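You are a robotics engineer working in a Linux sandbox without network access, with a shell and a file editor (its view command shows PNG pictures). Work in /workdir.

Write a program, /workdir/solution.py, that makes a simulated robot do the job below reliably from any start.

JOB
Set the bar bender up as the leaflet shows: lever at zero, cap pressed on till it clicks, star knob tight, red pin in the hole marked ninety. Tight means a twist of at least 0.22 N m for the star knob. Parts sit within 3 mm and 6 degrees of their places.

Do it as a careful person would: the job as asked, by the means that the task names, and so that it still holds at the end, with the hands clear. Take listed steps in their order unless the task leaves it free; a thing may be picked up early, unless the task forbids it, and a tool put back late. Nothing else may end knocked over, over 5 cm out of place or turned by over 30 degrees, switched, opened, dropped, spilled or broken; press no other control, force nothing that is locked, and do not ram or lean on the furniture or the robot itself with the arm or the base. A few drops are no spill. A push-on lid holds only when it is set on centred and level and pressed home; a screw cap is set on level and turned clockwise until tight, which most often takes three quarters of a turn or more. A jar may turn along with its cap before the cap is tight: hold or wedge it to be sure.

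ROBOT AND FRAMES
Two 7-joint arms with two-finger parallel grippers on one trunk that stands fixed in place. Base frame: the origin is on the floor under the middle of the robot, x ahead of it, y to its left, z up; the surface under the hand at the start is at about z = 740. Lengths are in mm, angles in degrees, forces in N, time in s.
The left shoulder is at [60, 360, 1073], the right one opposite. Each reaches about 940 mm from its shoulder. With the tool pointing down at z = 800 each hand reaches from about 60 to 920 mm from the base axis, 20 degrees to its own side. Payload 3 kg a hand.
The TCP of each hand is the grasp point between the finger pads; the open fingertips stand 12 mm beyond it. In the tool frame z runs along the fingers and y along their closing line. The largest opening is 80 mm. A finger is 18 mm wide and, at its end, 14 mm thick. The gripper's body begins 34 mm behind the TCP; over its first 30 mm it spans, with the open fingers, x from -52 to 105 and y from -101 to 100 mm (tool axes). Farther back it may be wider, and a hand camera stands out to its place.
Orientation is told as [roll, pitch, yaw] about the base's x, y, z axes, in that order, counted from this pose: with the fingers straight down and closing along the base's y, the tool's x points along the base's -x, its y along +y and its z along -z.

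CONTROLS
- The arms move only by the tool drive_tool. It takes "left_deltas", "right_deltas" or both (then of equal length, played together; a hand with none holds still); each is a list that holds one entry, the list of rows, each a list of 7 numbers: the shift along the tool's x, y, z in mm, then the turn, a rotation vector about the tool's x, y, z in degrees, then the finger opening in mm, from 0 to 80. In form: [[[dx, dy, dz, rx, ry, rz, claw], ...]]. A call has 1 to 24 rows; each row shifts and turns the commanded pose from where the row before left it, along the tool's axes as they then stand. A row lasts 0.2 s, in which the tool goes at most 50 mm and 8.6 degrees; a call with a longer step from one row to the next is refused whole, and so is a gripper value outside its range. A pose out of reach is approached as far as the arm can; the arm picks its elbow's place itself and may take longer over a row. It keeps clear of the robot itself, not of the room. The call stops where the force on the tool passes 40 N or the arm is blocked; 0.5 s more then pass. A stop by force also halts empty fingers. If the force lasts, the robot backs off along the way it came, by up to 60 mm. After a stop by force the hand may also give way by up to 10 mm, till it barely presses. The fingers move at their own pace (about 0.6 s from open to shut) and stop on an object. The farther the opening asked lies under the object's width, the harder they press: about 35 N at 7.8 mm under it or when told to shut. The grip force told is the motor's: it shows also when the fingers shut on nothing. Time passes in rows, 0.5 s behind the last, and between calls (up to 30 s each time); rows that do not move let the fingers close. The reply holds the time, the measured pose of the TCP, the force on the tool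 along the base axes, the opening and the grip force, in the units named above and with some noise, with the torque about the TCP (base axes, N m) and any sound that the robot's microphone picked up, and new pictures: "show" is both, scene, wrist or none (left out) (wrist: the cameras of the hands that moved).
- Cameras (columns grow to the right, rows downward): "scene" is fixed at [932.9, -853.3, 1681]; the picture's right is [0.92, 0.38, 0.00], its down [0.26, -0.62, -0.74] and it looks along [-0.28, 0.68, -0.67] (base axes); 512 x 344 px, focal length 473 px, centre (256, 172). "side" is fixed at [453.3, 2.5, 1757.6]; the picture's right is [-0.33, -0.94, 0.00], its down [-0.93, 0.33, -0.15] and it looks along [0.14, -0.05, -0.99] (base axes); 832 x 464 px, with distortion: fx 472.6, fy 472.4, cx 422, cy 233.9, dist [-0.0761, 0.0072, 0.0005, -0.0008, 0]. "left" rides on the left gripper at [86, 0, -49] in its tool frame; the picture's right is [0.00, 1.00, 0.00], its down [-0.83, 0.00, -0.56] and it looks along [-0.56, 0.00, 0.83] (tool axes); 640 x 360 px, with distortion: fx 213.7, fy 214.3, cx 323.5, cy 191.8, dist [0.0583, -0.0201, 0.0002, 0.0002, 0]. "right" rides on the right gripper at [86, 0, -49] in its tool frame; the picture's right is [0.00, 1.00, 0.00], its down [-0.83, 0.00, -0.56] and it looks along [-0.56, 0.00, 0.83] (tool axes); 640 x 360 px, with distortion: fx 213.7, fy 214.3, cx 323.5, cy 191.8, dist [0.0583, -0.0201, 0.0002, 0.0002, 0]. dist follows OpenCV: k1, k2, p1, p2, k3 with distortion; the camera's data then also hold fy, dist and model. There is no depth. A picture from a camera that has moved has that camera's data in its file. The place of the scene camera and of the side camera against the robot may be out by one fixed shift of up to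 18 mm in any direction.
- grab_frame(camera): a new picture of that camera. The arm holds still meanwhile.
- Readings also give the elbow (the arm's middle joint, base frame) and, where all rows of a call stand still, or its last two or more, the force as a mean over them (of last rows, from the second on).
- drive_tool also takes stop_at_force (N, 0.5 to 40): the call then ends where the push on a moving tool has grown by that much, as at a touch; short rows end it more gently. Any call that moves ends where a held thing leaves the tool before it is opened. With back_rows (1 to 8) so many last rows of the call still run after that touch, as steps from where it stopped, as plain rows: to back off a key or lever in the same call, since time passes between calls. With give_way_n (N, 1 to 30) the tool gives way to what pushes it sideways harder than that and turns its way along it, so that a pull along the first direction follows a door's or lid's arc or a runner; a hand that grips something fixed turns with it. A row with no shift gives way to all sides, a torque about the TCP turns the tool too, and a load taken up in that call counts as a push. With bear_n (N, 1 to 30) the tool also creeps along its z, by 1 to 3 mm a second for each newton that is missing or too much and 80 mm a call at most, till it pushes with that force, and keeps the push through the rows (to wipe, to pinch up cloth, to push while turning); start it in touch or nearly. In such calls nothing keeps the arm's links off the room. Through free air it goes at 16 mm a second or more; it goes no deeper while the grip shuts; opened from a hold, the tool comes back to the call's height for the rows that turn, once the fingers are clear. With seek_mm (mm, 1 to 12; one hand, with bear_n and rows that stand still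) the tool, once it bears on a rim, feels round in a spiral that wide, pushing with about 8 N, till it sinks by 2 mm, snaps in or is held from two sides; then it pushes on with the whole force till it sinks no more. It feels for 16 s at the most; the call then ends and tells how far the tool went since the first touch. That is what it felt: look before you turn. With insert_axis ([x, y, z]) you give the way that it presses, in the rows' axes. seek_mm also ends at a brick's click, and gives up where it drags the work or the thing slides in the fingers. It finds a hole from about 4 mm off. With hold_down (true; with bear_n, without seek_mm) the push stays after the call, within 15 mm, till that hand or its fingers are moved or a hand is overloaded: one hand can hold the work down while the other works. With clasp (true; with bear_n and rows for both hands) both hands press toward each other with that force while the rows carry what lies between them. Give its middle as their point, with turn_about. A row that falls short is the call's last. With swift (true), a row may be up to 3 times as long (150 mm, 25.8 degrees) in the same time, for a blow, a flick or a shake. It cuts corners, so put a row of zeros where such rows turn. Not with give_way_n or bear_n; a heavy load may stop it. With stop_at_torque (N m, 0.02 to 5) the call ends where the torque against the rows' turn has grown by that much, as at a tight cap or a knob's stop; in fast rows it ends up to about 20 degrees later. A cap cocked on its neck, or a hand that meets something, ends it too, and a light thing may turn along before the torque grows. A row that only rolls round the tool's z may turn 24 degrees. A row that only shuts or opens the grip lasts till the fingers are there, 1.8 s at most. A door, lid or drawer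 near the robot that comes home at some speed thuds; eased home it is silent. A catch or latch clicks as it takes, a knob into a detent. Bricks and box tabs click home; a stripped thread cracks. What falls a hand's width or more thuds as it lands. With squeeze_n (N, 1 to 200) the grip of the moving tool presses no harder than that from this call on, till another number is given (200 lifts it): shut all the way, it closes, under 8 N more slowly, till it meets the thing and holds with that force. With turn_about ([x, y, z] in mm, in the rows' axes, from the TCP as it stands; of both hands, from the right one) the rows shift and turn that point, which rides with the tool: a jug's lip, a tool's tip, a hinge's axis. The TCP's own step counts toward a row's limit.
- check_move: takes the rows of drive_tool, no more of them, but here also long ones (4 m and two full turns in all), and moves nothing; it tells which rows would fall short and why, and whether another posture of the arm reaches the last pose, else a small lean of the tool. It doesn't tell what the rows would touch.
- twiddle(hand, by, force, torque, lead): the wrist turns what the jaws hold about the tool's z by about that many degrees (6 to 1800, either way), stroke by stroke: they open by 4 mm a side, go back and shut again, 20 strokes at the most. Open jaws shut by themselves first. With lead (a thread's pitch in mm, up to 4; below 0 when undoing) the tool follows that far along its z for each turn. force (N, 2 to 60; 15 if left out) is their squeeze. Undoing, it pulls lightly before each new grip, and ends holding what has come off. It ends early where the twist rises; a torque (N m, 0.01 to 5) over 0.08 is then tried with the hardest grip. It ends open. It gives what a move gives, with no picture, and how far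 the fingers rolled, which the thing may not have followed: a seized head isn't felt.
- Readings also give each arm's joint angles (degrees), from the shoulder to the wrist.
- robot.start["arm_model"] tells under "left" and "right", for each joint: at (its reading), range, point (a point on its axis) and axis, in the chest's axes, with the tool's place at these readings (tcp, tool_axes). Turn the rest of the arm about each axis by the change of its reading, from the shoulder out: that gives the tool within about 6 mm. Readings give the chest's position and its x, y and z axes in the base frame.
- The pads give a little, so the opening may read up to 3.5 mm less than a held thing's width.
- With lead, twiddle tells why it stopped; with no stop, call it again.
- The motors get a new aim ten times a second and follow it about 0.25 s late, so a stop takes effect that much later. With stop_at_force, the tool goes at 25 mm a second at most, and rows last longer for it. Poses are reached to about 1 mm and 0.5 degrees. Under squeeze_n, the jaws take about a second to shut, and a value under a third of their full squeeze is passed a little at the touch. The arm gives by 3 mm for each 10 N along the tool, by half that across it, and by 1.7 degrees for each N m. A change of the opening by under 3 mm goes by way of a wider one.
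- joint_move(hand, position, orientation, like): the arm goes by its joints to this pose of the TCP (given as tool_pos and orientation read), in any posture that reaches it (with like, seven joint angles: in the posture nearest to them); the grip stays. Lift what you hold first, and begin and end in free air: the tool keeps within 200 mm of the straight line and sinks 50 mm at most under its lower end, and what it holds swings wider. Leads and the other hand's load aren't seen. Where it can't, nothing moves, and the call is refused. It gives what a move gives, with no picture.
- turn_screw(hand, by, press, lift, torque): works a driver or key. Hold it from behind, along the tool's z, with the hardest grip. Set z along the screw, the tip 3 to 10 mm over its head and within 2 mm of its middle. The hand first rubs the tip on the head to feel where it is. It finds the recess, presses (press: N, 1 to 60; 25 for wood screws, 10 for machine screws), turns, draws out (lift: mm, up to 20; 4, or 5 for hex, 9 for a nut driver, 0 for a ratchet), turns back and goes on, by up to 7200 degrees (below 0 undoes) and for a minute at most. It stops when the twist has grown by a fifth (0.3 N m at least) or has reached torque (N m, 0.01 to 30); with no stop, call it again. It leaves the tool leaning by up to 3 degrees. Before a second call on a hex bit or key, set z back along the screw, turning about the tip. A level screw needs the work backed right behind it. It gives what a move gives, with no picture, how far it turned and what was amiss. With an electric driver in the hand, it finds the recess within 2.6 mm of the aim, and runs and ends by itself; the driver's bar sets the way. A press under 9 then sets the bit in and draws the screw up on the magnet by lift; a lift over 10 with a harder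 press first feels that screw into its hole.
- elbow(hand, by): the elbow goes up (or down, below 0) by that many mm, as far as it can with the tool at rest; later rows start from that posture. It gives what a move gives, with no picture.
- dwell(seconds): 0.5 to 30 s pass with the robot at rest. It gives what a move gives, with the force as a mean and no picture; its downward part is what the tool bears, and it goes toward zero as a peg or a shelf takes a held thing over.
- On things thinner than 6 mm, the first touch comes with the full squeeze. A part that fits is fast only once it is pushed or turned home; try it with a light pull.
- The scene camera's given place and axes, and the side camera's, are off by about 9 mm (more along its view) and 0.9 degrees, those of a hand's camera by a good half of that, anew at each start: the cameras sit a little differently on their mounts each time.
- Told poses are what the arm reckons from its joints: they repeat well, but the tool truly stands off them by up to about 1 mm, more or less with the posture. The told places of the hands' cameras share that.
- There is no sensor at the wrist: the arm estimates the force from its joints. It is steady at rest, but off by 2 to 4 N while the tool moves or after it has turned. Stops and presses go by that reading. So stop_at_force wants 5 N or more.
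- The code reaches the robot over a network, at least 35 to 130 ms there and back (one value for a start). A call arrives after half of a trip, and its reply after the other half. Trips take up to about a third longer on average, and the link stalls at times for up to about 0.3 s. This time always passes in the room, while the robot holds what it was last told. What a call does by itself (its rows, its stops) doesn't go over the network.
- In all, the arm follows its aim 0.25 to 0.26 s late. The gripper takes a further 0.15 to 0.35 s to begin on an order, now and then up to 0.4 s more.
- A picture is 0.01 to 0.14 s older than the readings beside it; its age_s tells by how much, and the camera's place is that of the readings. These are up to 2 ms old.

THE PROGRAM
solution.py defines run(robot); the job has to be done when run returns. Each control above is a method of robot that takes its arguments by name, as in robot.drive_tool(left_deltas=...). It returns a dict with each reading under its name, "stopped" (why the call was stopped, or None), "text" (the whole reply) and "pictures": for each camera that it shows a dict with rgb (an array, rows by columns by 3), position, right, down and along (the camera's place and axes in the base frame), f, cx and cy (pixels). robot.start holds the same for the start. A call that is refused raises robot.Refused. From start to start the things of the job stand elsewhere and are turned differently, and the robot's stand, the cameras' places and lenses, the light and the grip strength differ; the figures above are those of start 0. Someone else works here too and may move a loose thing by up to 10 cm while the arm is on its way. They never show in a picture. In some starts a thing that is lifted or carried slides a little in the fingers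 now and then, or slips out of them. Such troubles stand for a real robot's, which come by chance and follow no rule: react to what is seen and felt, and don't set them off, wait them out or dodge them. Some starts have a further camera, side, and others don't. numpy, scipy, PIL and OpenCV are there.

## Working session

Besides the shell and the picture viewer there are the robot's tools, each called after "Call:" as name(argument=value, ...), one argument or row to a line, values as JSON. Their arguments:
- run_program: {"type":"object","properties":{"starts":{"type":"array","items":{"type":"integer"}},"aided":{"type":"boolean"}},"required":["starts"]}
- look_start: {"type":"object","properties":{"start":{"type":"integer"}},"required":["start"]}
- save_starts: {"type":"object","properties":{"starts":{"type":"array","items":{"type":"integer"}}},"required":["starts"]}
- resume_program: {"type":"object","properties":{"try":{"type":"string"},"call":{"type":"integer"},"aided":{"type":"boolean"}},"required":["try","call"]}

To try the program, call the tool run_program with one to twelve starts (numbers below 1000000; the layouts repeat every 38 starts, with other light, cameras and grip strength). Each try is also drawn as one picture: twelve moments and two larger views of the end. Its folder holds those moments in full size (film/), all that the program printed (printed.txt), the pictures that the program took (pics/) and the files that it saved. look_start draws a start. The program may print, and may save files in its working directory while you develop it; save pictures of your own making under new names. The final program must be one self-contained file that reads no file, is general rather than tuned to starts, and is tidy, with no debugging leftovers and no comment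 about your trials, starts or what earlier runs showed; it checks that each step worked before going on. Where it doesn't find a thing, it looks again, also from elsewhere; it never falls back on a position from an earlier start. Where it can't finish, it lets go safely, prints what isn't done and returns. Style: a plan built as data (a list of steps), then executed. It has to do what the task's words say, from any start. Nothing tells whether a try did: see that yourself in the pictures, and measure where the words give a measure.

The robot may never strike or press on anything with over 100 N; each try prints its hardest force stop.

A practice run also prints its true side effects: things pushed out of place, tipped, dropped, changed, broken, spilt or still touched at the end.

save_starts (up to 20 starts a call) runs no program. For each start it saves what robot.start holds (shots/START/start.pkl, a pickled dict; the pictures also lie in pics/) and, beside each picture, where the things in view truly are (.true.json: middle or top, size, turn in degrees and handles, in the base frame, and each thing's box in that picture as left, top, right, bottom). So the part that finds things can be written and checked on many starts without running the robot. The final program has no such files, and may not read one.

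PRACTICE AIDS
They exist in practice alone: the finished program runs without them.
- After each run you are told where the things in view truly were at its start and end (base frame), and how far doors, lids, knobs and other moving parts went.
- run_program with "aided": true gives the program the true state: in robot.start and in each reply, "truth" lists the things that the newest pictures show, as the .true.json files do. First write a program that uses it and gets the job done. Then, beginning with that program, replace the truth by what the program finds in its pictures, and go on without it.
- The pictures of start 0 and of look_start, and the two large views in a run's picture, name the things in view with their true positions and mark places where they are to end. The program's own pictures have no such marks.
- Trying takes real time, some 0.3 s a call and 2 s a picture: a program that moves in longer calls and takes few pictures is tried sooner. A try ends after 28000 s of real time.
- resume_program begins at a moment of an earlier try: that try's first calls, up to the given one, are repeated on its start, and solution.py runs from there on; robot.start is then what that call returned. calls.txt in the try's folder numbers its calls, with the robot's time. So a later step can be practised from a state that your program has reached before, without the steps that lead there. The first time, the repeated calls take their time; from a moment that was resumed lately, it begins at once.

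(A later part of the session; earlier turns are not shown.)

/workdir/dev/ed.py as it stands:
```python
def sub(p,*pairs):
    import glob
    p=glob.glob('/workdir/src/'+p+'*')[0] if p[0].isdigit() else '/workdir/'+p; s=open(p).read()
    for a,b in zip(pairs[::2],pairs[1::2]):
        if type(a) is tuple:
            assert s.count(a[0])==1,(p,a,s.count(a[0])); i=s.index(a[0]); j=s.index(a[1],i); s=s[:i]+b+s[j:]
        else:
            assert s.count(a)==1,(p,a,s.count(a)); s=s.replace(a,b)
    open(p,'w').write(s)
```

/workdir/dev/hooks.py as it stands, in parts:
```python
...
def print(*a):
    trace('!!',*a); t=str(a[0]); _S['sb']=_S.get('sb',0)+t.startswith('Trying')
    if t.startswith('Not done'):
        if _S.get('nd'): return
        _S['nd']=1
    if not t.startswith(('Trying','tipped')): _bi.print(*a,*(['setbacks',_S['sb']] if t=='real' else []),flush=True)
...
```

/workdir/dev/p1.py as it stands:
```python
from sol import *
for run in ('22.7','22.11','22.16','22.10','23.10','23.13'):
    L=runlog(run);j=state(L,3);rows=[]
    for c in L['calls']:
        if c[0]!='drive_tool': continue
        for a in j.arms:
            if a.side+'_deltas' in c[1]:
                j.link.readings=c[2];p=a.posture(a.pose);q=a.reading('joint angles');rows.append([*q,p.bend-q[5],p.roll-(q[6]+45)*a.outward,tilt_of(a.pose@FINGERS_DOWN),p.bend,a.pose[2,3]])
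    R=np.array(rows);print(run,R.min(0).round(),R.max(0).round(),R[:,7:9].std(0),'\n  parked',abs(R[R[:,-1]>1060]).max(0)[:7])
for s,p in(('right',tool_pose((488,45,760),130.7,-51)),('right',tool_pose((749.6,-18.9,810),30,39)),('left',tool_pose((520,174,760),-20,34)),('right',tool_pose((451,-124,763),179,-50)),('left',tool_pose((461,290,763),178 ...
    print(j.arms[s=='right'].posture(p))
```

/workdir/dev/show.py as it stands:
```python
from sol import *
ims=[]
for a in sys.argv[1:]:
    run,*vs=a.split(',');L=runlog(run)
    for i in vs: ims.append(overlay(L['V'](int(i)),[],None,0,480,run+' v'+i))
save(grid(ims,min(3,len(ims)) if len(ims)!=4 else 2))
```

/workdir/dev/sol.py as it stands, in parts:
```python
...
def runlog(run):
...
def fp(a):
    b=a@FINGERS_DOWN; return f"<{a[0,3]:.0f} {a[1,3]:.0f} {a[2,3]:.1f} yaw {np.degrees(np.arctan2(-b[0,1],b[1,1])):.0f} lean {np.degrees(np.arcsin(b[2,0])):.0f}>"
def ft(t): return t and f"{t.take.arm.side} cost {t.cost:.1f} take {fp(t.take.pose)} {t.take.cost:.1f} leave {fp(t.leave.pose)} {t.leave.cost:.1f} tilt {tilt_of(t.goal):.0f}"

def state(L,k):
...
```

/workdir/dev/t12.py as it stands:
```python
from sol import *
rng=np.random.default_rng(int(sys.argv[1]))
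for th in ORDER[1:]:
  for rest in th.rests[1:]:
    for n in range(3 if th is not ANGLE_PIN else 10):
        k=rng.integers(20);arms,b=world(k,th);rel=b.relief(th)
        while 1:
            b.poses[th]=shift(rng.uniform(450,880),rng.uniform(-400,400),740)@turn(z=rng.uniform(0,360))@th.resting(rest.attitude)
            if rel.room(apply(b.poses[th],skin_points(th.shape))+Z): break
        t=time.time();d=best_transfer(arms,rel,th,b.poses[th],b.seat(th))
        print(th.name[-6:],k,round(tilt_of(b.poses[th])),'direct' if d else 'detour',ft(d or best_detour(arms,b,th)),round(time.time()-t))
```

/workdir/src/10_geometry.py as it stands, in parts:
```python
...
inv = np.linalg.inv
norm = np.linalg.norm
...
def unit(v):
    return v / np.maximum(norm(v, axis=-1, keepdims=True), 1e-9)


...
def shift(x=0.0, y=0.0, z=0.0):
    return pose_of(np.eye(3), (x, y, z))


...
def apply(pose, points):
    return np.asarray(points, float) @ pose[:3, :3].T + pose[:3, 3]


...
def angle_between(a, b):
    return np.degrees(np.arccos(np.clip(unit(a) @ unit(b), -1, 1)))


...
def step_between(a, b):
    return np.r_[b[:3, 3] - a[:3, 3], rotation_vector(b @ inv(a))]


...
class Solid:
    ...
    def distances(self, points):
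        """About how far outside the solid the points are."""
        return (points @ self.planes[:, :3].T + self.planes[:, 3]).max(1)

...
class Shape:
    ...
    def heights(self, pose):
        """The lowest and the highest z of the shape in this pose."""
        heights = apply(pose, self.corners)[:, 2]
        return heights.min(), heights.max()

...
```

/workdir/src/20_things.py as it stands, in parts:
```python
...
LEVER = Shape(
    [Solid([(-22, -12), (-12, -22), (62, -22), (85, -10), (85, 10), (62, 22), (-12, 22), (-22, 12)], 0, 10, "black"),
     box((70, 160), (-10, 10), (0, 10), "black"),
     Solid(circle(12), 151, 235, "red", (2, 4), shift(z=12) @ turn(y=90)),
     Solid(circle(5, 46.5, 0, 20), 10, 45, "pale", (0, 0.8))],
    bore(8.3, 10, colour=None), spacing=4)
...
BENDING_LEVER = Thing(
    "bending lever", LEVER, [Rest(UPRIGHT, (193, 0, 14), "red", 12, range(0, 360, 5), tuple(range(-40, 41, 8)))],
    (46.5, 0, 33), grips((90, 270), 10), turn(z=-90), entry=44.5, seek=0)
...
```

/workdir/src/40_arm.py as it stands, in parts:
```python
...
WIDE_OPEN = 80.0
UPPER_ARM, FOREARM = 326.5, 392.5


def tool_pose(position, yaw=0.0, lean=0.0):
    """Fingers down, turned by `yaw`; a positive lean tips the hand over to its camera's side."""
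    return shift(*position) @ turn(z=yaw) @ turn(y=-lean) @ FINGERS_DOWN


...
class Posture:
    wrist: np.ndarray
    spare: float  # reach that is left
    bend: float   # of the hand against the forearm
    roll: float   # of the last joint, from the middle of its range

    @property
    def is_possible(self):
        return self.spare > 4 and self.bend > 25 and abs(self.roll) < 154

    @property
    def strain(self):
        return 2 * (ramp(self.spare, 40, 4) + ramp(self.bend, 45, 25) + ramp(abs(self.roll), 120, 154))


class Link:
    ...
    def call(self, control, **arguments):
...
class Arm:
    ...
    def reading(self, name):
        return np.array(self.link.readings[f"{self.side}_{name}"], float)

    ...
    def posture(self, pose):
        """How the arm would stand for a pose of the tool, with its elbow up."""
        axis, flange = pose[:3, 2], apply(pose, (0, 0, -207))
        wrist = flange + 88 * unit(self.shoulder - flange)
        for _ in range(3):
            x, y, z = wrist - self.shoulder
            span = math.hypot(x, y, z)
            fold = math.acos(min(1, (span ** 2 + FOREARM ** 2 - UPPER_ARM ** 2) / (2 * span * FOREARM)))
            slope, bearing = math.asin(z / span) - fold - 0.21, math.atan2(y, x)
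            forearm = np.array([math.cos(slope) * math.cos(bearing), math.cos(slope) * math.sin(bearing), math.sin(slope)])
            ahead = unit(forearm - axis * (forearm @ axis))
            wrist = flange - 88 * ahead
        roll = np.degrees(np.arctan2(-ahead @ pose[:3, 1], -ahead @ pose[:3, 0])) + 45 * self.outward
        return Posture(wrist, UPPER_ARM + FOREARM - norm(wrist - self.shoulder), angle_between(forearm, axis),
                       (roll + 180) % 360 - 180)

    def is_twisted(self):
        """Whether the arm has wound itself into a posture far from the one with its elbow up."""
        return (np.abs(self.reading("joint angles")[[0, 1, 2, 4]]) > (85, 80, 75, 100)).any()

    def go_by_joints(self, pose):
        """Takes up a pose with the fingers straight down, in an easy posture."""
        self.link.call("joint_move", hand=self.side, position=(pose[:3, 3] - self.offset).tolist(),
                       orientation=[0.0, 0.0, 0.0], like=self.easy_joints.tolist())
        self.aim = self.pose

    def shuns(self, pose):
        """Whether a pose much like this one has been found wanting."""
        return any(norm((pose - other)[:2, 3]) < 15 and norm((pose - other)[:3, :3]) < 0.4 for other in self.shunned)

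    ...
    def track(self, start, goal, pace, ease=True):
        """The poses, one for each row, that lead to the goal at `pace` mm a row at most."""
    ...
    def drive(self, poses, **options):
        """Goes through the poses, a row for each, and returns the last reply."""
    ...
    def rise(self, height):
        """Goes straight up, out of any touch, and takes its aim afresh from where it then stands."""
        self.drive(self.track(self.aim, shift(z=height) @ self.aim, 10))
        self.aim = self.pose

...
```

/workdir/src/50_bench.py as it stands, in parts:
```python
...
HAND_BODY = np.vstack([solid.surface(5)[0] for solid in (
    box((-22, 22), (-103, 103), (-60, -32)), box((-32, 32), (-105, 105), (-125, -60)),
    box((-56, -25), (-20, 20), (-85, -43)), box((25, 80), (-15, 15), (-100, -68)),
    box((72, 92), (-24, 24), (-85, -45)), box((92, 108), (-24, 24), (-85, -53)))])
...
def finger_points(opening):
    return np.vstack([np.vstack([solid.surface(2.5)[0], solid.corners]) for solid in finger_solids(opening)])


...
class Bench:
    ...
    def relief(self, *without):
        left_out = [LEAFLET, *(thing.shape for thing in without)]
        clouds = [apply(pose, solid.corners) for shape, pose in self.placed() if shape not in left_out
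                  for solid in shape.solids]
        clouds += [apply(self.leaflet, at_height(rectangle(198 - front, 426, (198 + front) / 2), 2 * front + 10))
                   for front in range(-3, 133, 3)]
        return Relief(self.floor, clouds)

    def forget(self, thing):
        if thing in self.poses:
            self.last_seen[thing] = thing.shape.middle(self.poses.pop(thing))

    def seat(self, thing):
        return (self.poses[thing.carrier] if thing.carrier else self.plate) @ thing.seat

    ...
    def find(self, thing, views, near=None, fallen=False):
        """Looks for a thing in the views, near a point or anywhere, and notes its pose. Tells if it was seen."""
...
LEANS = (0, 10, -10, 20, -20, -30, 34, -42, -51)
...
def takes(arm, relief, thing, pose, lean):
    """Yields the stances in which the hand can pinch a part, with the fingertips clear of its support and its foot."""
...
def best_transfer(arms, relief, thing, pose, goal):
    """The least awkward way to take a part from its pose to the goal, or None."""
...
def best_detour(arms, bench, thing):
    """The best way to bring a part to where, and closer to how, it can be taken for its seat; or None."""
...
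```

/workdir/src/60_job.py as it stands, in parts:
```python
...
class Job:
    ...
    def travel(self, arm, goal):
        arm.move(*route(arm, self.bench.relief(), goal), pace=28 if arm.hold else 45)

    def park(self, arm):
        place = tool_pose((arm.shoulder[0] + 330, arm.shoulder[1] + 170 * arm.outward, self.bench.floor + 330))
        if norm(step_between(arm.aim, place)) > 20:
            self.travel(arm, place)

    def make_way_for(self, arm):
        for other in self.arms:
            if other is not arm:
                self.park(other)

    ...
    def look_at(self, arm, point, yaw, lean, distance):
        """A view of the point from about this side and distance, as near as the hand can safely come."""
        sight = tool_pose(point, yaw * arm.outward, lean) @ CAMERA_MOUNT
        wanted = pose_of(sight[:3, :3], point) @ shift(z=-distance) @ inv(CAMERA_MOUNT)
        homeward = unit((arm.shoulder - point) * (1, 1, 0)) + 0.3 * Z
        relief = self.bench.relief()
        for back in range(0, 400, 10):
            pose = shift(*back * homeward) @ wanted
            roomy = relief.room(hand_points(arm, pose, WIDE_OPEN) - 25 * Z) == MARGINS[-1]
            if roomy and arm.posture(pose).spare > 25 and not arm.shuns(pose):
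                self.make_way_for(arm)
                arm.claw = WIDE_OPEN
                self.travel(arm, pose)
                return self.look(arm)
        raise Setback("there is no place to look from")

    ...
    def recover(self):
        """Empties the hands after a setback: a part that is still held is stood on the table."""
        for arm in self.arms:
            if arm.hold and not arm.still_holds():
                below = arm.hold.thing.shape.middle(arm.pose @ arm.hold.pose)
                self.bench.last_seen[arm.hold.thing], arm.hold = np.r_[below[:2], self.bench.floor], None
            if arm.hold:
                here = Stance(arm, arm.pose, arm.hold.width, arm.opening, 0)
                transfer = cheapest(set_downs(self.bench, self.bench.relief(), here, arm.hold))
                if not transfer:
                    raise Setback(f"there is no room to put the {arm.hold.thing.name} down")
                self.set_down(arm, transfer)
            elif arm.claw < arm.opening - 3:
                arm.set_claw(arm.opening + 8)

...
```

```bash
cd /workdir/dev && python3 - <<'E'
from ed import sub
sub('40',
'UPPER_ARM, FOREARM = 326.5, 392.5','UPPER_ARM, FOREARM, FOLDED = 326.5, 392.5, 235.0',
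'''    spare: float  # reach that is left
    bend: float   # of the hand against the forearm
''','''    spare: float  # how much farther out or in the wrist could go
    bend: float   # of the hand against the forearm; below 0 if it is bent backward
''',
('''        roll = np.degrees(np.arctan2(-ahead @ pose''','''    def shuns('''),
'''        roll = np.degrees(np.arctan2(-ahead @ pose[:3, 1], -ahead @ pose[:3, 0])) + 45 * self.outward
        bend = math.copysign(angle_between(forearm, axis), np.cross(forearm, axis) @ (-y, x, 0))
        span = norm(wrist - self.shoulder)
        return Posture(wrist, min(UPPER_ARM + FOREARM - span, span - FOLDED), bend, (roll + 180) % 360 - 180)

    def is_twisted(self):
        """Whether the arm has wound itself into a posture far from the one with its elbow up."""
        return not all(low < angle < high for angle, (low, high) in zip(self.reading("joint angles"), EASY_RANGES))

    def go_by_joints(self, position):
        """Goes to a position with the fingers straight down, in an easy posture."""
        self.link.call("joint_move", hand=self.side, position=(position - self.offset).tolist(),
                       orientation=[0.0, 0.0, 0.0], like=self.easy_joints.tolist())
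        self.aim = self.pose

''',
'''

def tool_pose(''','''EASY_RANGES = ((-85, 85), (-80, 80), (-75, 75), (10, 170), (-100, 100), (-25, 170))  # of the first six joints


def tool_pose(''')
sub('60',
'''        if norm(step_between(arm.aim, place)) > 20:
            self.travel(arm, place)

    def make_way_for(self, arm):
        for other in self.arms:
            if other is not arm:
''','''        if arm.is_twisted():
            arm.rise(max(0, (place - arm.aim)[2, 3]))
            arm.drive(arm.track(arm.aim, place, 28))
            arm.go_by_joints(place[:3, 3])
        elif norm(step_between(arm.aim, place)) > 20:
            self.travel(arm, place)

    def make_way_for(self, arm):
        for other in self.arms:
            if other is not arm or other.is_twisted():
''',
'''        homeward = unit((arm.shoulder - point) * (1, 1, 0)) + 0.3 * Z
''','''        homeward = unit((arm.shoulder - point) * (1, 1, 0))
''',
'''        for back in range(0, 400, 10):
            pose = shift(*back * homeward) @ wanted
''','''        for back in sorted(range(-200, 400, 10), key=lambda back: max(back, -2 * back)):
            pose = shift(*back * homeward + 0.3 * abs(back) * Z) @ wanted
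''',
'''            if arm.hold:
                here =''','''            if arm.hold:
                self.make_way_for(arm)
                here =''')
E
sed -n 1,14p ../src/40_arm.py; grep -n "reaches(" ../src/*.py; python3 p1.py | tail -6; (python3 t12.py 1 > /tmp/a & python3 t12.py 2 > /tmp/b; wait; cat /tmp/a /tmp/b | cut -c1-190)
```

```text
# ---------------------------------------------------------------- the arms

FINGERS_DOWN = turn(y=180)
FINGERTIP = 12.0
WIDE_OPEN = 80.0
UPPER_ARM, FOREARM, FOLDED = 326.5, 392.5, 235.0
EASY_RANGES = ((-85, 85), (-80, 80), (-75, 75), (10, 170), (-100, 100), (-25, 170))  # of the first six joints


def tool_pose(position, yaw=0.0, lean=0.0):
    """Fingers down, turned by `yaw`; a positive lean tips the hand over to its camera's side."""
    return shift(*position) @ turn(z=yaw) @ turn(y=-lean) @ FINGERS_DOWN


Posture(wrist=array([375.7 , 100.05, 946.95]), spare=np.float64(147.0002701431605), bend=64.43330367805208, roll=np.float64(-10.977397599916856))
Posture(wrist=array([ 679.78,  -28.23, 1023.61]), spare=np.float64(14.371150178784319), bend=-7.982296259721205, roll=np.float64(117.24890151500944))
Posture(wrist=array([481.12, 192.54, 980.77]), spare=np.float64(227.587083096779), bend=-11.524549676680214, roll=np.float64(-137.68360217060848))
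Posture(wrist=array([ 347.9 , -137.33,  962.47]), spare=np.float64(145.31283136814574), bend=-41.98446842046571, roll=np.float64(-35.099652189049436))
Posture(wrist=array([355.62, 295.38, 961.65]), spare=np.float64(87.55946789388588), bend=-46.561858934473435, roll=np.float64(43.893610822740015))
Posture(wrist=array([ 211.04, -285.84, 1107.  ]), spare=np.float64(-63.4333667729226), bend=34.21129109123876, roll=np.float64(-1.194546541509908))
roller 9 90 detour None 1
roller 10 90 direct right cost 16.0 take <513 -60 764.2 yaw 73 lean -50> 8.9 leave <659 -71 784.3 yaw 120 lean 39> 6.5 tilt 0 1
roller 10 90 detour right cost 31.2 take <757 -175 768.1 yaw -5 lean 0> 11.1 leave <500 0 769.5 yaw 90 lean -51> 7.1 tilt 39 1
ng cap 5 180 detour left cost 47.2 take <871 371 757.8 yaw -59 lean 34> 6.3 leave <470 0 757.3 yaw -0 lean -51> 7.5 tilt 95 3
ng cap 5 180 detour right cost 46.7 take <571 -272 757.8 yaw 159 lean 34> 5.7 leave <470 0 757.3 yaw -0 lean -51> 7.5 tilt 95 5
ng cap 10 180 detour right cost 56.6 take <672 -308 756.2 yaw 124 lean 10> 3.2 leave <450 130 757.3 yaw -0 lean -51> 7.4 tilt 119 4
ng cap 9 90 detour left cost 16.5 take <730 338 757.8 yaw -166 lean 34> 7.8 leave <480 0 758.5 yaw -30 lean -51> 7.0 tilt 5 3
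ng cap 15 90 direct left cost 15.9 take <711 272 763.4 yaw -147 lean -41> 7.3 leave <755 46 809.5 yaw -100 lean 48> 8.1 tilt 0 0
ng cap 16 90 direct right cost 16.9 take <781 -298 757.7 yaw -65 lean -42> 8.0 leave <660 -121 809.5 yaw 140 lean 48> 8.2 tilt 0 1
g roll 5 90 detour left cost 14.9 take <750 247 773.3 yaw -111 lean 32> 6.2 leave <480 0 761.5 yaw -30 lean -51> 7.0 tilt 5 5
g roll 11 90 detour right cost 14.3 take <544 -349 767.1 yaw 128 lean 34> 5.6 leave <480 0 761.0 yaw 30 lean -51> 7.0 tilt 5 4
g roll 16 90 detour left cost 19.2 take <803 305 772.7 yaw -10 lean 19> 5.8 leave <450 0 767.6 yaw -30 lean -51> 7.0 tilt 19 5
g roll 12 90 direct left cost 14.1 take <449 98 766.5 yaw -101 lean -51> 7.1 leave <655 132 785.3 yaw -100 lean 39> 6.5 tilt 0 1
g roll 5 90 detour right cost 52.6 take <813 -159 767.4 yaw 77 lean 20> 17.7 leave <480 0 767.4 yaw 180 lean 20> 3.9 tilt 90 1
g roll 13 90 detour left cost 19.3 take <642 325 772.7 yaw -28 lean 19> 5.9 leave <480 0 767.6 yaw -30 lean -51> 7.0 tilt 19 2
washer 12 90 direct right cost 14.7 take <695 -396 757.9 yaw -118 lean -51> 7.2 leave <656 128 809.8 yaw 110 lean 39> 6.9 tilt 0 1
washer 9 90 direct left cost 14.6 take <560 232 763.9 yaw 76 lean -50> 7.3 leave <706 38 809.8 yaw -90 lean 39> 6.7 tilt 0 1
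washer 18 90 detour right cost 15.8 take <814 -365 770.2 yaw 117 lean 32> 7.1 leave <480 0 759.5 yaw 30 lean -51> 7.0 tilt 5 4
r knob 9 180 detour left cost 48.9 take <609 -148 757.3 yaw -141 lean -51> 7.9 leave <480 0 765.0 yaw 180 lean 34> 7.4 tilt 95 5
r knob 3 180 detour left cost 51.4 take <525 -84 757.3 yaw -158 lean -51> 8.1 leave <450 0 766.0 yaw -150 lean 28> 4.8 tilt 101 6
r knob 12 180 detour right cost 46.4 take <631 -317 757.8 yaw 88 lean 34> 5.8 leave <450 -20 764.1 yaw -0 lean -51> 7.1 tilt 95 3
r knob 5 65 direct left cost 11.6 take <602 162 767.2 yaw -131 lean -29> 5.4 leave <754 35 827.1 yaw -90 lean 34> 5.8 tilt 0 1
r knob 3 65 direct right cost 11.0 take <484 -215 772.9 yaw 84 lean 31> 6.2 leave <650 39 829.7 yaw 100 lean -29> 4.4 tilt 0 1
r knob 8 65 direct right cost 11.8 take <735 -281 772.8 yaw 147 lean -28> 6.1 leave <657 -30 829.5 yaw 120 lean 33> 5.3 tilt 0 1
r knob 1 65 detour None 1
r knob 8 65 direct left cost 11.4 take <784 211 772.8 yaw -76 lean -28> 5.7 leave <662 -12 829.5 yaw -110 lean 33> 5.3 tilt 0 0
r knob 14 65 direct left cost 12.4 take <824 151 766.7 yaw -6 lean 19> 5.0 leave <706 -65 826.4 yaw 70 lean -44> 6.9 tilt 0 1
r knob 11 90 direct left cost 14.3 take <489 14 762.7 yaw 77 lean -51> 7.2 leave <755 132 825.3 yaw -90 lean 39> 6.4 tilt 0 1
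r knob 5 90 direct left cost 14.2 take <661 251 762.7 yaw 106 lean -51> 7.1 leave <755 32 825.3 yaw -90 lean 39> 6.4 tilt 0 1
r knob 2 90 detour right cost 53.5 take <858 -58 772.9 yaw 106 lean 9> 15.7 leave <480 0 772.7 yaw 180 lean 20> 3.9 tilt 80 1
r knob 12 90 direct left cost 14.4 take <512 210 767.9 yaw 68 lean -49> 7.2 leave <655 137 825.3 yaw -100 lean 39> 6.5 tilt 0 1
r knob 16 90 direct left cost 15.0 take <601 362 768.2 yaw -135 lean -40> 6.9 leave <657 -63 825.0 yaw -120 lean 48> 7.6 tilt 0 0
r knob 16 90 direct left cost 14.1 take <481 -9 763.1 yaw -10 lean -42> 5.9 leave <655 -68 825.0 yaw -100 lean 48> 7.6 tilt 0 1
 block 13 90 detour right cost 14.5 take <546 209 757.3 yaw 159 lean -51> 7.2 leave <480 0 769.7 yaw 150 lean 34> 5.6 tilt 5 2
 block 14 90 detour right cost 38.1 take <820 -333 757.0 yaw 19 lean 0> 2.6 leave <480 0 766.7 yaw 90 lean -30> 4.5 tilt 90 1
 block 4 90 detour None 0
 block 4 90 detour right cost 37.7 take <723 -360 767.0 yaw 71 lean 0> 2.2 leave <480 0 770.4 yaw 90 lean -30> 4.5 tilt 90 1
 block 12 90 detour right cost 15.3 take <524 68 765.9 yaw 140 lean -51> 8.1 leave <450 -20 770.5 yaw 150 lean 34> 5.6 tilt 5 6
 block 13 90 detour left cost 14.4 take <707 261 765.9 yaw -96 lean -51> 7.2 leave <480 0 770.5 yaw -150 lean 34> 5.6 tilt 5 1
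le pin 15 180 detour right cost 47.4 take <708 -172 757.3 yaw -108 lean -51> 8.2 leave <480 0 757.8 yaw 180 lean 34> 5.6 tilt 95 3
le pin 15 180 detour left cost 46.1 take <485 370 757.3 yaw 4 lean -51> 7.0 leave <480 0 757.8 yaw 180 lean 34> 5.6 tilt 95 2
le pin 5 180 detour left cost 46.0 take <466 -249 757.8 yaw -127 lean 34> 5.4 leave <480 0 757.3 yaw -0 lean -51> 7.1 tilt 95 2
le pin 9 180 detour left cost 46.2 take <519 363 757.8 yaw -104 lean 34> 5.6 leave <480 0 757.3 yaw -0 lean -51> 7.1 tilt 95 2
le pin 11 180 detour right cost 46.1 take <670 -286 757.8 yaw 98 lean 34> 5.5 leave <480 0 757.3 yaw -0 lean -51> 7.1 tilt 95 2
le pin 19 180 detour right cost 46.2 take <508 -365 757.8 yaw 113 lean 34> 5.6 leave <450 0 757.3 yaw -0 lean -51> 7.1 tilt 95 3
le pin 5 180 detour right cost 46.1 take <534 28 757.8 yaw 132 lean 34> 5.5 leave <480 0 757.3 yaw -0 lean -51> 7.1 tilt 95 3
le pin 19 180 detour left cost 54.9 take <860 239 757.8 yaw -78 lean 34> 14.3 leave <450 0 757.3 yaw -0 lean -51> 7.1 tilt 95 1
le pin 19 180 detour left cost 46.0 take <813 353 757.8 yaw -72 lean 34> 5.4 leave <450 0 757.3 yaw -0 lean -51> 7.1 tilt 95 2
le pin 1 180 detour right cost 46.1 take <605 -327 757.8 yaw 96 lean 34> 5.6 leave <450 0 757.3 yaw -0 lean -51> 7.1 tilt 95 3
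le pin 2 79 detour right cost 12.7 take <551 -145 768.3 yaw 100 lean -39> 6.3 leave <480 0 789.6 yaw 150 lean 34> 5.6 tilt 2 2
le pin 12 79 direct left cost 12.7 take <447 -98 757.7 yaw -113 lean -42> 6.0 leave <723 155 786.9 yaw -100 lean 37> 6.2 tilt 0 1
le pin 1 79 direct left cost 25.2 take <562 -86 763.3 yaw 9 lean -30> 13.8 leave <723 111 787.5 yaw -90 lean 49> 10.7 tilt 0 1
le pin 7 79 direct left cost 17.0 take <499 -59 768.2 yaw 163 lean -28> 6.9 leave <818 65 788.5 yaw -90 lean 48> 9.5 tilt 0 1
le pin 1 79 detour right cost 44.5 take <872 -142 767.7 yaw 12 lean 19> 6.6 leave <710 -100 765.5 yaw 180 lean 0> 2.2 tilt 98 1
le pin 11 79 detour right cost 11.8 take <521 -336 757.3 yaw -13 lean -51> 7.0 leave <480 0 787.1 yaw 150 lean 28> 4.8 tilt 0 1
le pin 16 79 direct right cost 18.4 take <671 -354 768.3 yaw 150 lean 32> 8.0 leave <715 -36 788.6 yaw 100 lean -44> 10.0 tilt 0 1
le pin 0 79 direct left cost 13.4 take <456 -300 768.3 yaw 164 lean -39> 6.8 leave <767 15 789.0 yaw -90 lean 36> 6.1 tilt 0 1
le pin 12 79 direct left cost 12.8 take <456 75 757.7 yaw -138 lean -42> 6.1 leave <723 155 786.9 yaw -100 lean 37> 6.2 tilt 0 1
le pin 2 79 direct left cost 14.1 take <761 193 768.3 yaw 55 lean -39> 6.8 leave <767 -35 789.0 yaw -90 lean 36> 6.6 tilt 0 1
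le pin 0 90 detour left cost 40.9 take <502 -357 762.8 yaw -13 lean 20> 6.0 leave <480 0 762.7 yaw 180 lean 20> 3.9 tilt 90 2
le pin 8 90 direct right cost 21.4 take <471 -221 763.0 yaw 100 lean -50> 10.6 leave <726 -11 786.3 yaw 120 lean 39> 10.3 tilt 0 0
le pin 12 90 direct left cost 15.2 take <690 287 768.5 yaw 20 lean -39> 6.5 leave <717 168 786.0 yaw -90 lean 48> 8.2 tilt 0 1
le pin 11 90 direct left cost 18.6 take <595 320 763.4 yaw -126 lean -41> 8.3 leave <820 163 786.0 yaw -90 lean 48> 9.8 tilt 0 0
le pin 7 90 detour right cost 40.6 take <743 -335 767.9 yaw 19 lean 19> 5.7 leave <480 0 767.2 yaw 180 lean 20> 3.9 tilt 90 1
le pin 17 90 direct left cost 13.7 take <556 388 757.3 yaw 1 lean -51> 7.0 leave <725 106 786.3 yaw -120 lean 39> 6.1 tilt 0 0
le pin 4 90 detour right cost 39.6 take <565 -405 756.2 yaw 140 lean 10> 4.1 leave <480 0 757.7 yaw 90 lean -30> 4.5 tilt 90 1
le pin 1 90 direct left cost 17.8 take <474 -290 768.5 yaw 98 lean -39> 9.0 leave <727 118 786.0 yaw -90 lean 48> 8.1 tilt 0 1
le pin 0 90 direct left cost 14.3 take <693 290 763.0 yaw 96 lean -50> 7.2 leave <770 13 786.3 yaw -90 lean 39> 6.4 tilt 0 1
le pin 2 90 direct left cost 17.2 take <816 307 768.5 yaw 64 lean -39> 8.0 leave <767 -32 786.0 yaw -90 lean 48> 8.5 tilt 0 0
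roller 16 90 direct left cost 21.3 take <594 262 764.2 yaw 33 lean -50> 7.1 leave <649 -118 784.3 yaw 10 lean 39> 13.7 tilt 0 1
roller 5 90 direct left cost 19.2 take <715 200 764.2 yaw 68 lean -50> 9.0 leave <750 -20 784.3 yaw 30 lean 39> 9.7 tilt 0 1
roller 17 90 detour left cost 16.0 take <506 -70 759.9 yaw -119 lean -51> 7.2 leave <450 0 759.9 yaw 120 lean 34> 7.2 tilt 5 9
ng cap 1 180 detour right cost 49.8 take <744 -88 757.8 yaw 117 lean 34> 9.2 leave <450 0 757.3 yaw -0 lean -51> 7.1 tilt 95 6
ng cap 6 180 detour left cost 46.7 take <669 315 757.3 yaw 109 lean -51> 7.1 leave <470 -120 757.8 yaw 180 lean 34> 5.6 tilt 95 4
ng cap 6 180 detour left cost 46.6 take <589 339 757.3 yaw -0 lean -51> 7.0 leave <470 -120 757.8 yaw 180 lean 34> 5.6 tilt 95 3
ng cap 11 90 direct right cost 15.4 take <501 -299 763.0 yaw 73 lean -50> 7.5 leave <757 71 809.8 yaw 90 lean 39> 7.5 tilt 0 1
ng cap 13 90 detour left cost 19.4 take <691 296 767.9 yaw -22 lean 19> 6.1 leave <480 0 763.4 yaw -30 lean -51> 7.0 tilt 19 2
ng cap 9 90 detour left cost 21.9 take <700 263 767.0 yaw -1 lean 9> 5.2 leave <480 0 764.8 yaw -30 lean -51> 7.0 tilt 29 3
g roll 17 90 detour left cost 19.3 take <730 -131 767.4 yaw 8 lean 20> 6.0 leave <450 0 766.0 yaw -30 lean -51> 7.0 tilt 19 4
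g roll 1 90 detour right cost 14.7 take <489 -387 773.3 yaw 73 lean 32> 6.1 leave <450 0 761.5 yaw 30 lean -51> 7.0 tilt 5 5
g roll 4 90 direct left cost 14.1 take <656 302 766.5 yaw -59 lean -51> 7.1 leave <705 32 785.3 yaw -100 lean 39> 6.5 tilt 0 0
g roll 8 90 direct left cost 14.2 take <474 278 766.5 yaw 36 lean -51> 7.0 leave <656 -18 785.3 yaw -110 lean 39> 6.5 tilt 0 1
g roll 7 90 direct left cost 14.1 take <629 -22 766.5 yaw -137 lean -50> 7.2 leave <755 32 785.3 yaw -90 lean 39> 6.4 tilt 0 1
g roll 12 90 detour right cost 16.5 take <530 146 773.3 yaw 20 lean 32> 7.8 leave <450 -20 761.5 yaw 30 lean -51> 7.0 tilt 5 8
washer 10 90 direct right cost 14.8 take <484 -171 758.2 yaw -26 lean -42> 5.9 leave <656 -22 809.5 yaw 120 lean 48> 8.2 tilt 0 1
washer 5 90 direct right cost 14.0 take <473 -162 763.9 yaw 4 lean -50> 7.1 leave <754 22 809.8 yaw 90 lean 39> 6.4 tilt 0 1
washer 15 90 direct right cost 14.6 take <459 -75 763.9 yaw 132 lean -50> 7.2 leave <754 72 809.8 yaw 90 lean 39> 6.8 tilt 0 1
r knob 15 180 detour left cost 46.0 take <454 -280 757.8 yaw -134 lean 34> 5.4 leave <480 0 764.4 yaw -0 lean -51> 7.1 tilt 95 3
r knob 10 180 detour left cost 46.2 take <573 329 757.8 yaw -104 lean 34> 5.6 leave <450 0 764.4 yaw -0 lean -51> 7.1 tilt 95 3
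r knob 5 180 detour right cost 46.1 take <541 49 757.8 yaw 127 lean 34> 5.5 leave <480 0 764.4 yaw -0 lean -51> 7.1 tilt 95 3
r knob 1 65 direct left cost 11.3 take <751 307 766.7 yaw -41 lean -19> 3.7 leave <656 85 826.4 yaw -90 lean 44> 7.2 tilt 0 1
r knob 4 65 direct right cost 12.5 take <457 368 763.7 yaw 43 lean 20> 5.1 leave <704 32 825.1 yaw 130 lean -45> 6.9 tilt 0 1
r knob 15 65 direct left cost 10.9 take <471 -210 772.8 yaw -125 lean -28> 5.3 leave <759 89 829.5 yaw -90 lean 33> 5.2 tilt 0 1
r knob 0 65 direct left cost 10.8 take <652 224 763.5 yaw -61 lean -30> 4.5 leave <705 -18 825.5 yaw -100 lean 35> 5.9 tilt 0 1
r knob 7 65 direct left cost 13.3 take <669 246 771.4 yaw -23 lean 9> 4.9 leave <759 38 828.1 yaw 80 lean -53> 7.9 tilt 0 0
r knob 16 65 direct left cost 11.0 take <730 380 763.7 yaw 14 lean -20> 3.2 leave <655 -68 825.1 yaw -100 lean 45> 7.2 tilt 0 1
r knob 19 90 direct right cost 14.2 take <526 62 767.9 yaw 104 lean -49> 7.3 leave <658 -27 825.3 yaw 100 lean 39> 6.5 tilt 0 1
r knob 10 90 direct left cost 14.0 take <440 304 762.7 yaw -118 lean -51> 7.1 leave <655 -18 825.3 yaw -100 lean 39> 6.5 tilt 0 1
r knob 2 90 direct left cost 15.2 take <515 -190 774.3 yaw 168 lean -37> 7.0 leave <705 -57 825.0 yaw -110 lean 48> 7.6 tilt 0 1
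r knob 10 90 direct left cost 14.0 take <523 366 762.7 yaw -20 lean -51> 7.0 leave <655 -18 825.3 yaw -100 lean 39> 6.5 tilt 0 1
r knob 16 90 direct right cost 14.2 take <540 131 762.7 yaw 130 lean -51> 7.2 leave <655 -72 825.3 yaw 100 lean 39> 6.5 tilt 0 1
r knob 7 90 direct left cost 14.0 take <467 -37 762.7 yaw -148 lean -51> 7.1 leave <755 32 825.3 yaw -90 lean 39> 6.4 tilt 0 1
 block 13 90 detour left cost 19.3 take <533 -261 757.0 yaw -39 lean 10> 2.6 leave <480 0 771.4 yaw -30 lean -51> 7.0 tilt 29 2
 block 7 90 detour None 0
 block 11 90 detour left cost 22.4 take <616 -185 757.0 yaw 54 lean 10> 5.7 leave <480 0 771.4 yaw -30 lean -51> 7.0 tilt 29 2
 block 1 90 detour left cost 15.1 take <504 -11 765.9 yaw -116 lean -51> 7.1 leave <450 0 770.5 yaw -120 lean 34> 6.3 tilt 5 5
 block 19 90 detour left cost 15.1 take <660 303 765.9 yaw -95 lean -51> 7.2 leave <450 0 770.5 yaw -120 lean 34> 6.3 tilt 5 3
 block 8 90 detour right cost 15.3 take <524 -232 765.9 yaw 24 lean -51> 7.4 leave <450 0 770.5 yaw 120 lean 34> 6.3 tilt 5 4
le pin 17 180 detour left cost 46.0 take <806 372 757.8 yaw -75 lean 34> 5.4 leave <450 0 757.3 yaw -0 lean -51> 7.1 tilt 95 2
le pin 13 180 detour left cost 46.0 take <763 328 757.8 yaw -83 lean 34> 5.5 leave <480 0 757.3 yaw -0 lean -51> 7.1 tilt 95 2
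le pin 15 180 detour right cost 48.1 take <757 -212 757.8 yaw 67 lean 34> 7.6 leave <480 0 757.3 yaw -0 lean -51> 7.1 tilt 95 2
le pin 3 180 detour left cost 46.2 take <469 161 757.8 yaw -138 lean 34> 5.6 leave <450 0 757.3 yaw -0 lean -51> 7.1 tilt 95 4
le pin 14 180 detour left cost 46.1 take <660 315 757.8 yaw -92 lean 34> 5.5 leave <480 0 757.3 yaw -0 lean -51> 7.1 tilt 95 2
le pin 19 180 detour left cost 47.8 take <601 -248 757.8 yaw 1 lean 34> 7.3 leave <450 0 757.3 yaw -0 lean -51> 7.1 tilt 95 4
le pin 9 180 detour left cost 46.2 take <529 241 757.8 yaw -119 lean 34> 5.6 leave <480 0 757.3 yaw -0 lean -51> 7.1 tilt 95 2
le pin 18 180 detour right cost 48.7 take <867 -125 757.8 yaw 52 lean 34> 8.2 leave <480 0 757.3 yaw -0 lean -51> 7.1 tilt 95 1
le pin 5 180 detour left cost 46.0 take <833 367 757.8 yaw -69 lean 34> 5.4 leave <480 0 757.3 yaw -0 lean -51> 7.1 tilt 95 1
le pin 5 180 detour right cost 48.6 take <634 79 757.3 yaw 166 lean -51> 9.5 leave <480 0 757.8 yaw 180 lean 34> 5.6 tilt 95 4
le pin 3 79 direct left cost 15.5 take <865 435 768.3 yaw -96 lean 32> 8.0 leave <723 66 788.6 yaw 70 lean -44> 6.8 tilt 0 0
le pin 16 79 direct right cost 17.2 take <483 -396 768.3 yaw 40 lean 32> 6.7 leave <715 -36 788.6 yaw 100 lean -44> 10.0 tilt 0 0
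le pin 11 79 direct left cost 14.8 take <617 -213 763.3 yaw -172 lean -41> 7.0 leave <820 160 788.0 yaw -90 lean 37> 7.3 tilt 0 1
le pin 18 79 direct left cost 13.0 take <707 383 768.3 yaw 131 lean -39> 6.7 leave <779 114 789.0 yaw -100 lean 36> 5.7 tilt 0 0
le pin 8 79 detour right cost 36.2 take <767 -240 761.8 yaw 156 lean -10> 3.3 leave <710 -200 759.8 yaw -0 lean 0> 1.9 tilt 89 3
le pin 13 79 direct left cost 16.7 take <542 -156 768.3 yaw -127 lean 32> 7.4 leave <815 64 788.6 yaw 100 lean -44> 8.7 tilt 0 1
le pin 12 79 detour right cost 11.8 take <547 -195 757.8 yaw 116 lean 34> 5.6 leave <450 -20 786.6 yaw 30 lean -45> 6.3 tilt 0 7
le pin 7 79 direct left cost 19.5 take <565 -20 763.3 yaw 98 lean -41> 10.5 leave <823 60 788.0 yaw -90 lean 37> 8.3 tilt 0 1
le pin 9 79 detour right cost 11.9 take <586 -300 763.4 yaw 84 lean 33> 5.6 leave <480 0 787.7 yaw 30 lean -45> 6.2 tilt 0 2
le pin 11 79 detour right cost 11.8 take <581 -400 757.8 yaw 92 lean 34> 5.6 leave <480 0 786.6 yaw 30 lean -45> 6.3 tilt 0 1
le pin 3 90 direct right cost 18.9 take <467 -188 763.0 yaw -80 lean -50> 7.1 leave <726 39 786.3 yaw 120 lean 39> 11.2 tilt 0 0
le pin 5 90 direct left cost 15.7 take <644 292 763.0 yaw 18 lean -50> 7.2 leave <820 63 786.3 yaw -90 lean 39> 7.9 tilt 0 0
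le pin 16 90 direct left cost 18.4 take <531 359 763.0 yaw 109 lean -50> 7.2 leave <722 -37 786.3 yaw -80 lean 39> 10.5 tilt 0 0
le pin 15 90 detour right cost 37.5 take <435 -32 757.2 yaw 70 lean -20> 3.3 leave <480 0 757.2 yaw 90 lean -18> 3.2 tilt 90 2
le pin 18 90 direct left cost 16.0 take <472 -196 768.5 yaw -99 lean -39> 7.5 leave <777 118 786.0 yaw -90 lean 48> 8.1 tilt 0 0
le pin 10 90 direct left cost 14.0 take <484 208 757.3 yaw -113 lean -51> 7.1 leave <723 7 786.3 yaw -100 lean 39> 6.4 tilt 0 0
le pin 2 90 detour left cost 39.2 take <769 301 757.2 yaw 61 lean -20> 3.8 leave <480 0 757.7 yaw -90 lean -30> 4.5 tilt 90 1
le pin 11 90 direct left cost 16.3 take <602 161 768.5 yaw -161 lean -39> 7.0 leave <817 168 786.0 yaw -90 lean 48> 8.8 tilt 0 1
le pin 9 90 direct left cost 14.5 take <819 292 763.0 yaw 124 lean -50> 7.4 leave <776 62 786.3 yaw -100 lean 39> 6.4 tilt 0 0
le pin 2 90 direct left cost 16.9 take <509 -348 763.0 yaw 170 lean -50> 9.1 leave <770 -37 786.3 yaw -90 lean 39> 7.1 tilt 0 0
```

```bash
cd /workdir/dev && grep -n "" ../runs/023_start9/trace.txt | sed -n 18,40p | cut -c1-220; cat f2.py | head -40; python3 show.py 23.9,20,21,22,23
```

```text
18:106s c36 v17 == step 4 askew
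19:106s c36 v17 == step 5 put the lever on the post
20:106s c36 v17 plan right 4.04 <546.0 -208.9 775.1 yaw 85.5 lean 0 v> 28 <695.3 -15.8 791.1 yaw -11.9 lean 0 v>
21:127s c42 v18 follow bending lever 0.78 0.78 [-0.13 -0.57 0 0 0 0.30] E[-0.2 -0.6 -0.4 yaw -0.2]
22:131s c45 v19 follow bending lever 0.79 0.80 [0 0.06 0 0 0 -0.01] E[-0.2 -0.6 -0.4 yaw -0.2]
23:136s c47 v19 grip 9.90 39.8 [0.37 -0.03 3.02]
24:141s c48 v19   * drive_tool {} row 23 (right hand): the held thing left the tool {} [1.5, 0.7, -1.7] [0.19, 0.16, -0.11] 0.00
25:141s c48 v19 !! Trying to put the lever on the post: the right hand fell short by 10 mm (stopped in row 23 (right hand): the held thing left the tool; the commanded pose is now the measured one).
26:153s c52 v21 find bending lever 0.00 None True 
27:153s c52 v21 on seat bending lever 0.12 0.13 [-11.64 -3.53 10.05 6.26 2.30 16.47] E[-7.4 -1.7 12.3 yaw -0.6 tilt 6/118]
28:174s c56 v23 find bending lever 0.17 <694.2 1.4 755.1 yaw -85.0> True E[-6.4 -24.7 13.6 yaw 0.0 tilt 0/118]
29:174s c56 v23 on seat bending lever 0.08 -0.06 [0.04 0.01 0 0 0 8.85] E[-10.8 3.4 13.6 yaw -8.1 tilt 0/118]
30:195s c60 v25 find bending lever 0.19 <734.5 5.4 755.1 yaw -102.8> True E[1.0 -18.5 13.6 yaw -17.8 tilt 0/118]
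31:195s c60 v25 on seat bending lever 0.18 0.08 [0.01 0.01 0 0 0 149.88] E[66.3 188.8 13.6 yaw -47.1 tilt 0/118]
32:222s c65 v27 find bending lever 0.00 None True 
33:222s c65 v27 on seat bending lever 0.10 -0.06 [-0.05 -0.02 0 0 0 4.75] E[-18.5 4.0 13.6 yaw -12.2 tilt 0/118]
34:239s c70 v29 find bending lever 0.09 <936.3 -202.4 739.1 yaw 178.0> True E[119.9 -118.7 -2.4 yaw 83.0 tilt 0/118]
35:239s c70 v29 on seat bending lever 0.13 0.02 [0.00 0.04 0 0 0 9.87] E[-8.9 3.3 13.6 yaw -7.1 tilt 0/118]
36:257s c75 v31 find bending lever 0.00 None True 
37:257s c75 v31 on seat bending lever 0.15 -0.11 [0.01 0.02 0 0 0 50.67] E[61.6 26.6 13.6 yaw 33.7 tilt 0/118]
38:276s c80 v33 find bending lever 0.20 <659.1 -18.3 755.1 yaw -83.7> True E[-39.1 -44.2 13.6 yaw 1.3 tilt 0/118]
39:276s c80 v33 on seat bending lever 0.21 0.40 [1.25 7.32 18.17 2.72 -51.09 11.72] E[-14.0 8.7 10.9 yaw -1.2 tilt 51/118]
40:292s c84 v35 find bending lever 0.00 None True 
from sol import *
import sol
cases=[c for c in pickle.load(open('cases.pkl','rb')) if len(sys.argv)<3 or any(a in c[3] for a in sys.argv[2:])]
out=[]
def tr(*a): out.append(a)
sol.trace=tr
for run,k,i,name,pt,T in cases[int(sys.argv[1])::2]:
    L=runlog(run);b=state(L,k).bench;th={t.name:t for t in THINGS}[name];b.forget(th);t=time.time()
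    b.find(th,[L['V'](i-1),L['V'](i)],pt,True);_,_,r,P,*_=out[-1];c=th.shape.corners
    e=norm(apply(P,(c.min(0)+c.max(0))/2)-T['centre']) if P is not None else -1
    print(f"{name.split()[1]} {run[1:]}/{i} {r:.2f} e{e:.1f} t{tilt_of(P) if P is not None else -1:.0f}/{T['tilt']} {time.time()-t:.0f}s")
```

View /workdir/v/a.png

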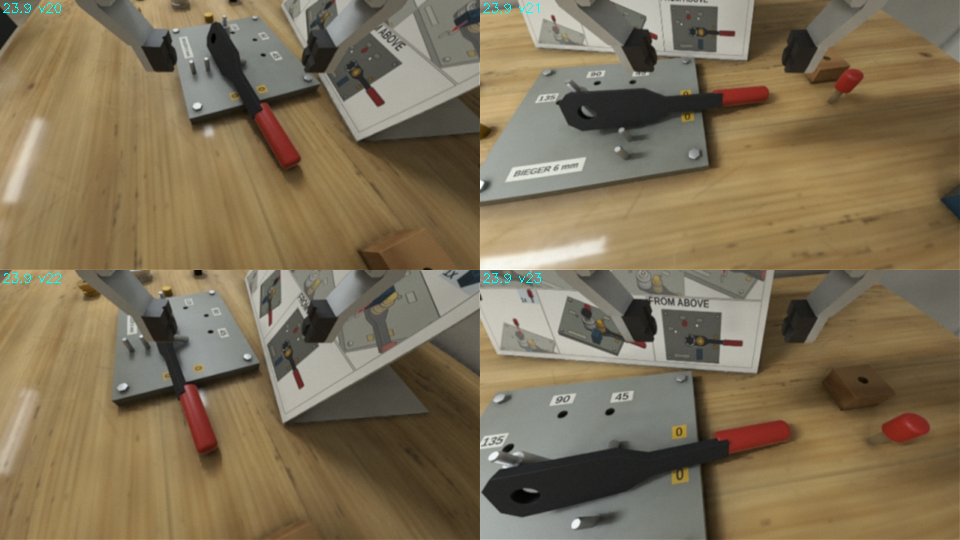

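```bash
cd /workdir/dev && cat > l1.py <<'E'
from sol import *
L=runlog('23.9');j=state(L,5);b=j.bench;th=BENDING_LEVER;b.forget(th);t=time.time()
b.find(th,[L['V'](20),L['V'](21)],np.array([690,-70,740.]),True);print(time.time()-t)
P=b.poses[th];pickle.dump(P,open('lev.pkl','wb'));print(P,LEVER.heights(P),apply(P,th.pinch),apply(P,(46.5,0,45)))
rel=b.relief(th)
for a in j.arms:
    for l in LEANS:
        for s in takes(a,rel,th,P,l): print(a.side,fp(s.pose),round(s.cost,1),s.opening,apply(inv(P),s.pose[:3,3]),min(so.distances(apply(inv(P)@s.pose,np.vstack([finger_points(s.opening),HAND_BODY]))).min() for so in LEVER.solids[:3]).round(1))
t=time.time();print(ft(best_transfer(j.arms,rel,th,P,b.seat(th))),ft(best_detour(j.arms,b,th)),time.time()-t)
E
python3 l1.py
```

```text
find bending lever 0.48 (array([681.6,  22.1, 786.7]), 117) True
15.305716037750244
[[  0.09  -0.46   0.88 681.64]
 [ -0.99   0.07   0.14  22.08]
 [ -0.13  -0.88  -0.45 786.66]
 [  0.     0.     0.     1.  ]] (np.float64(739.5709135490846), np.float64(807.644925910596)) [714.76 -19.38 765.8 ] [725.35 -17.75 760.39]
None None 0.2950425148010254
```

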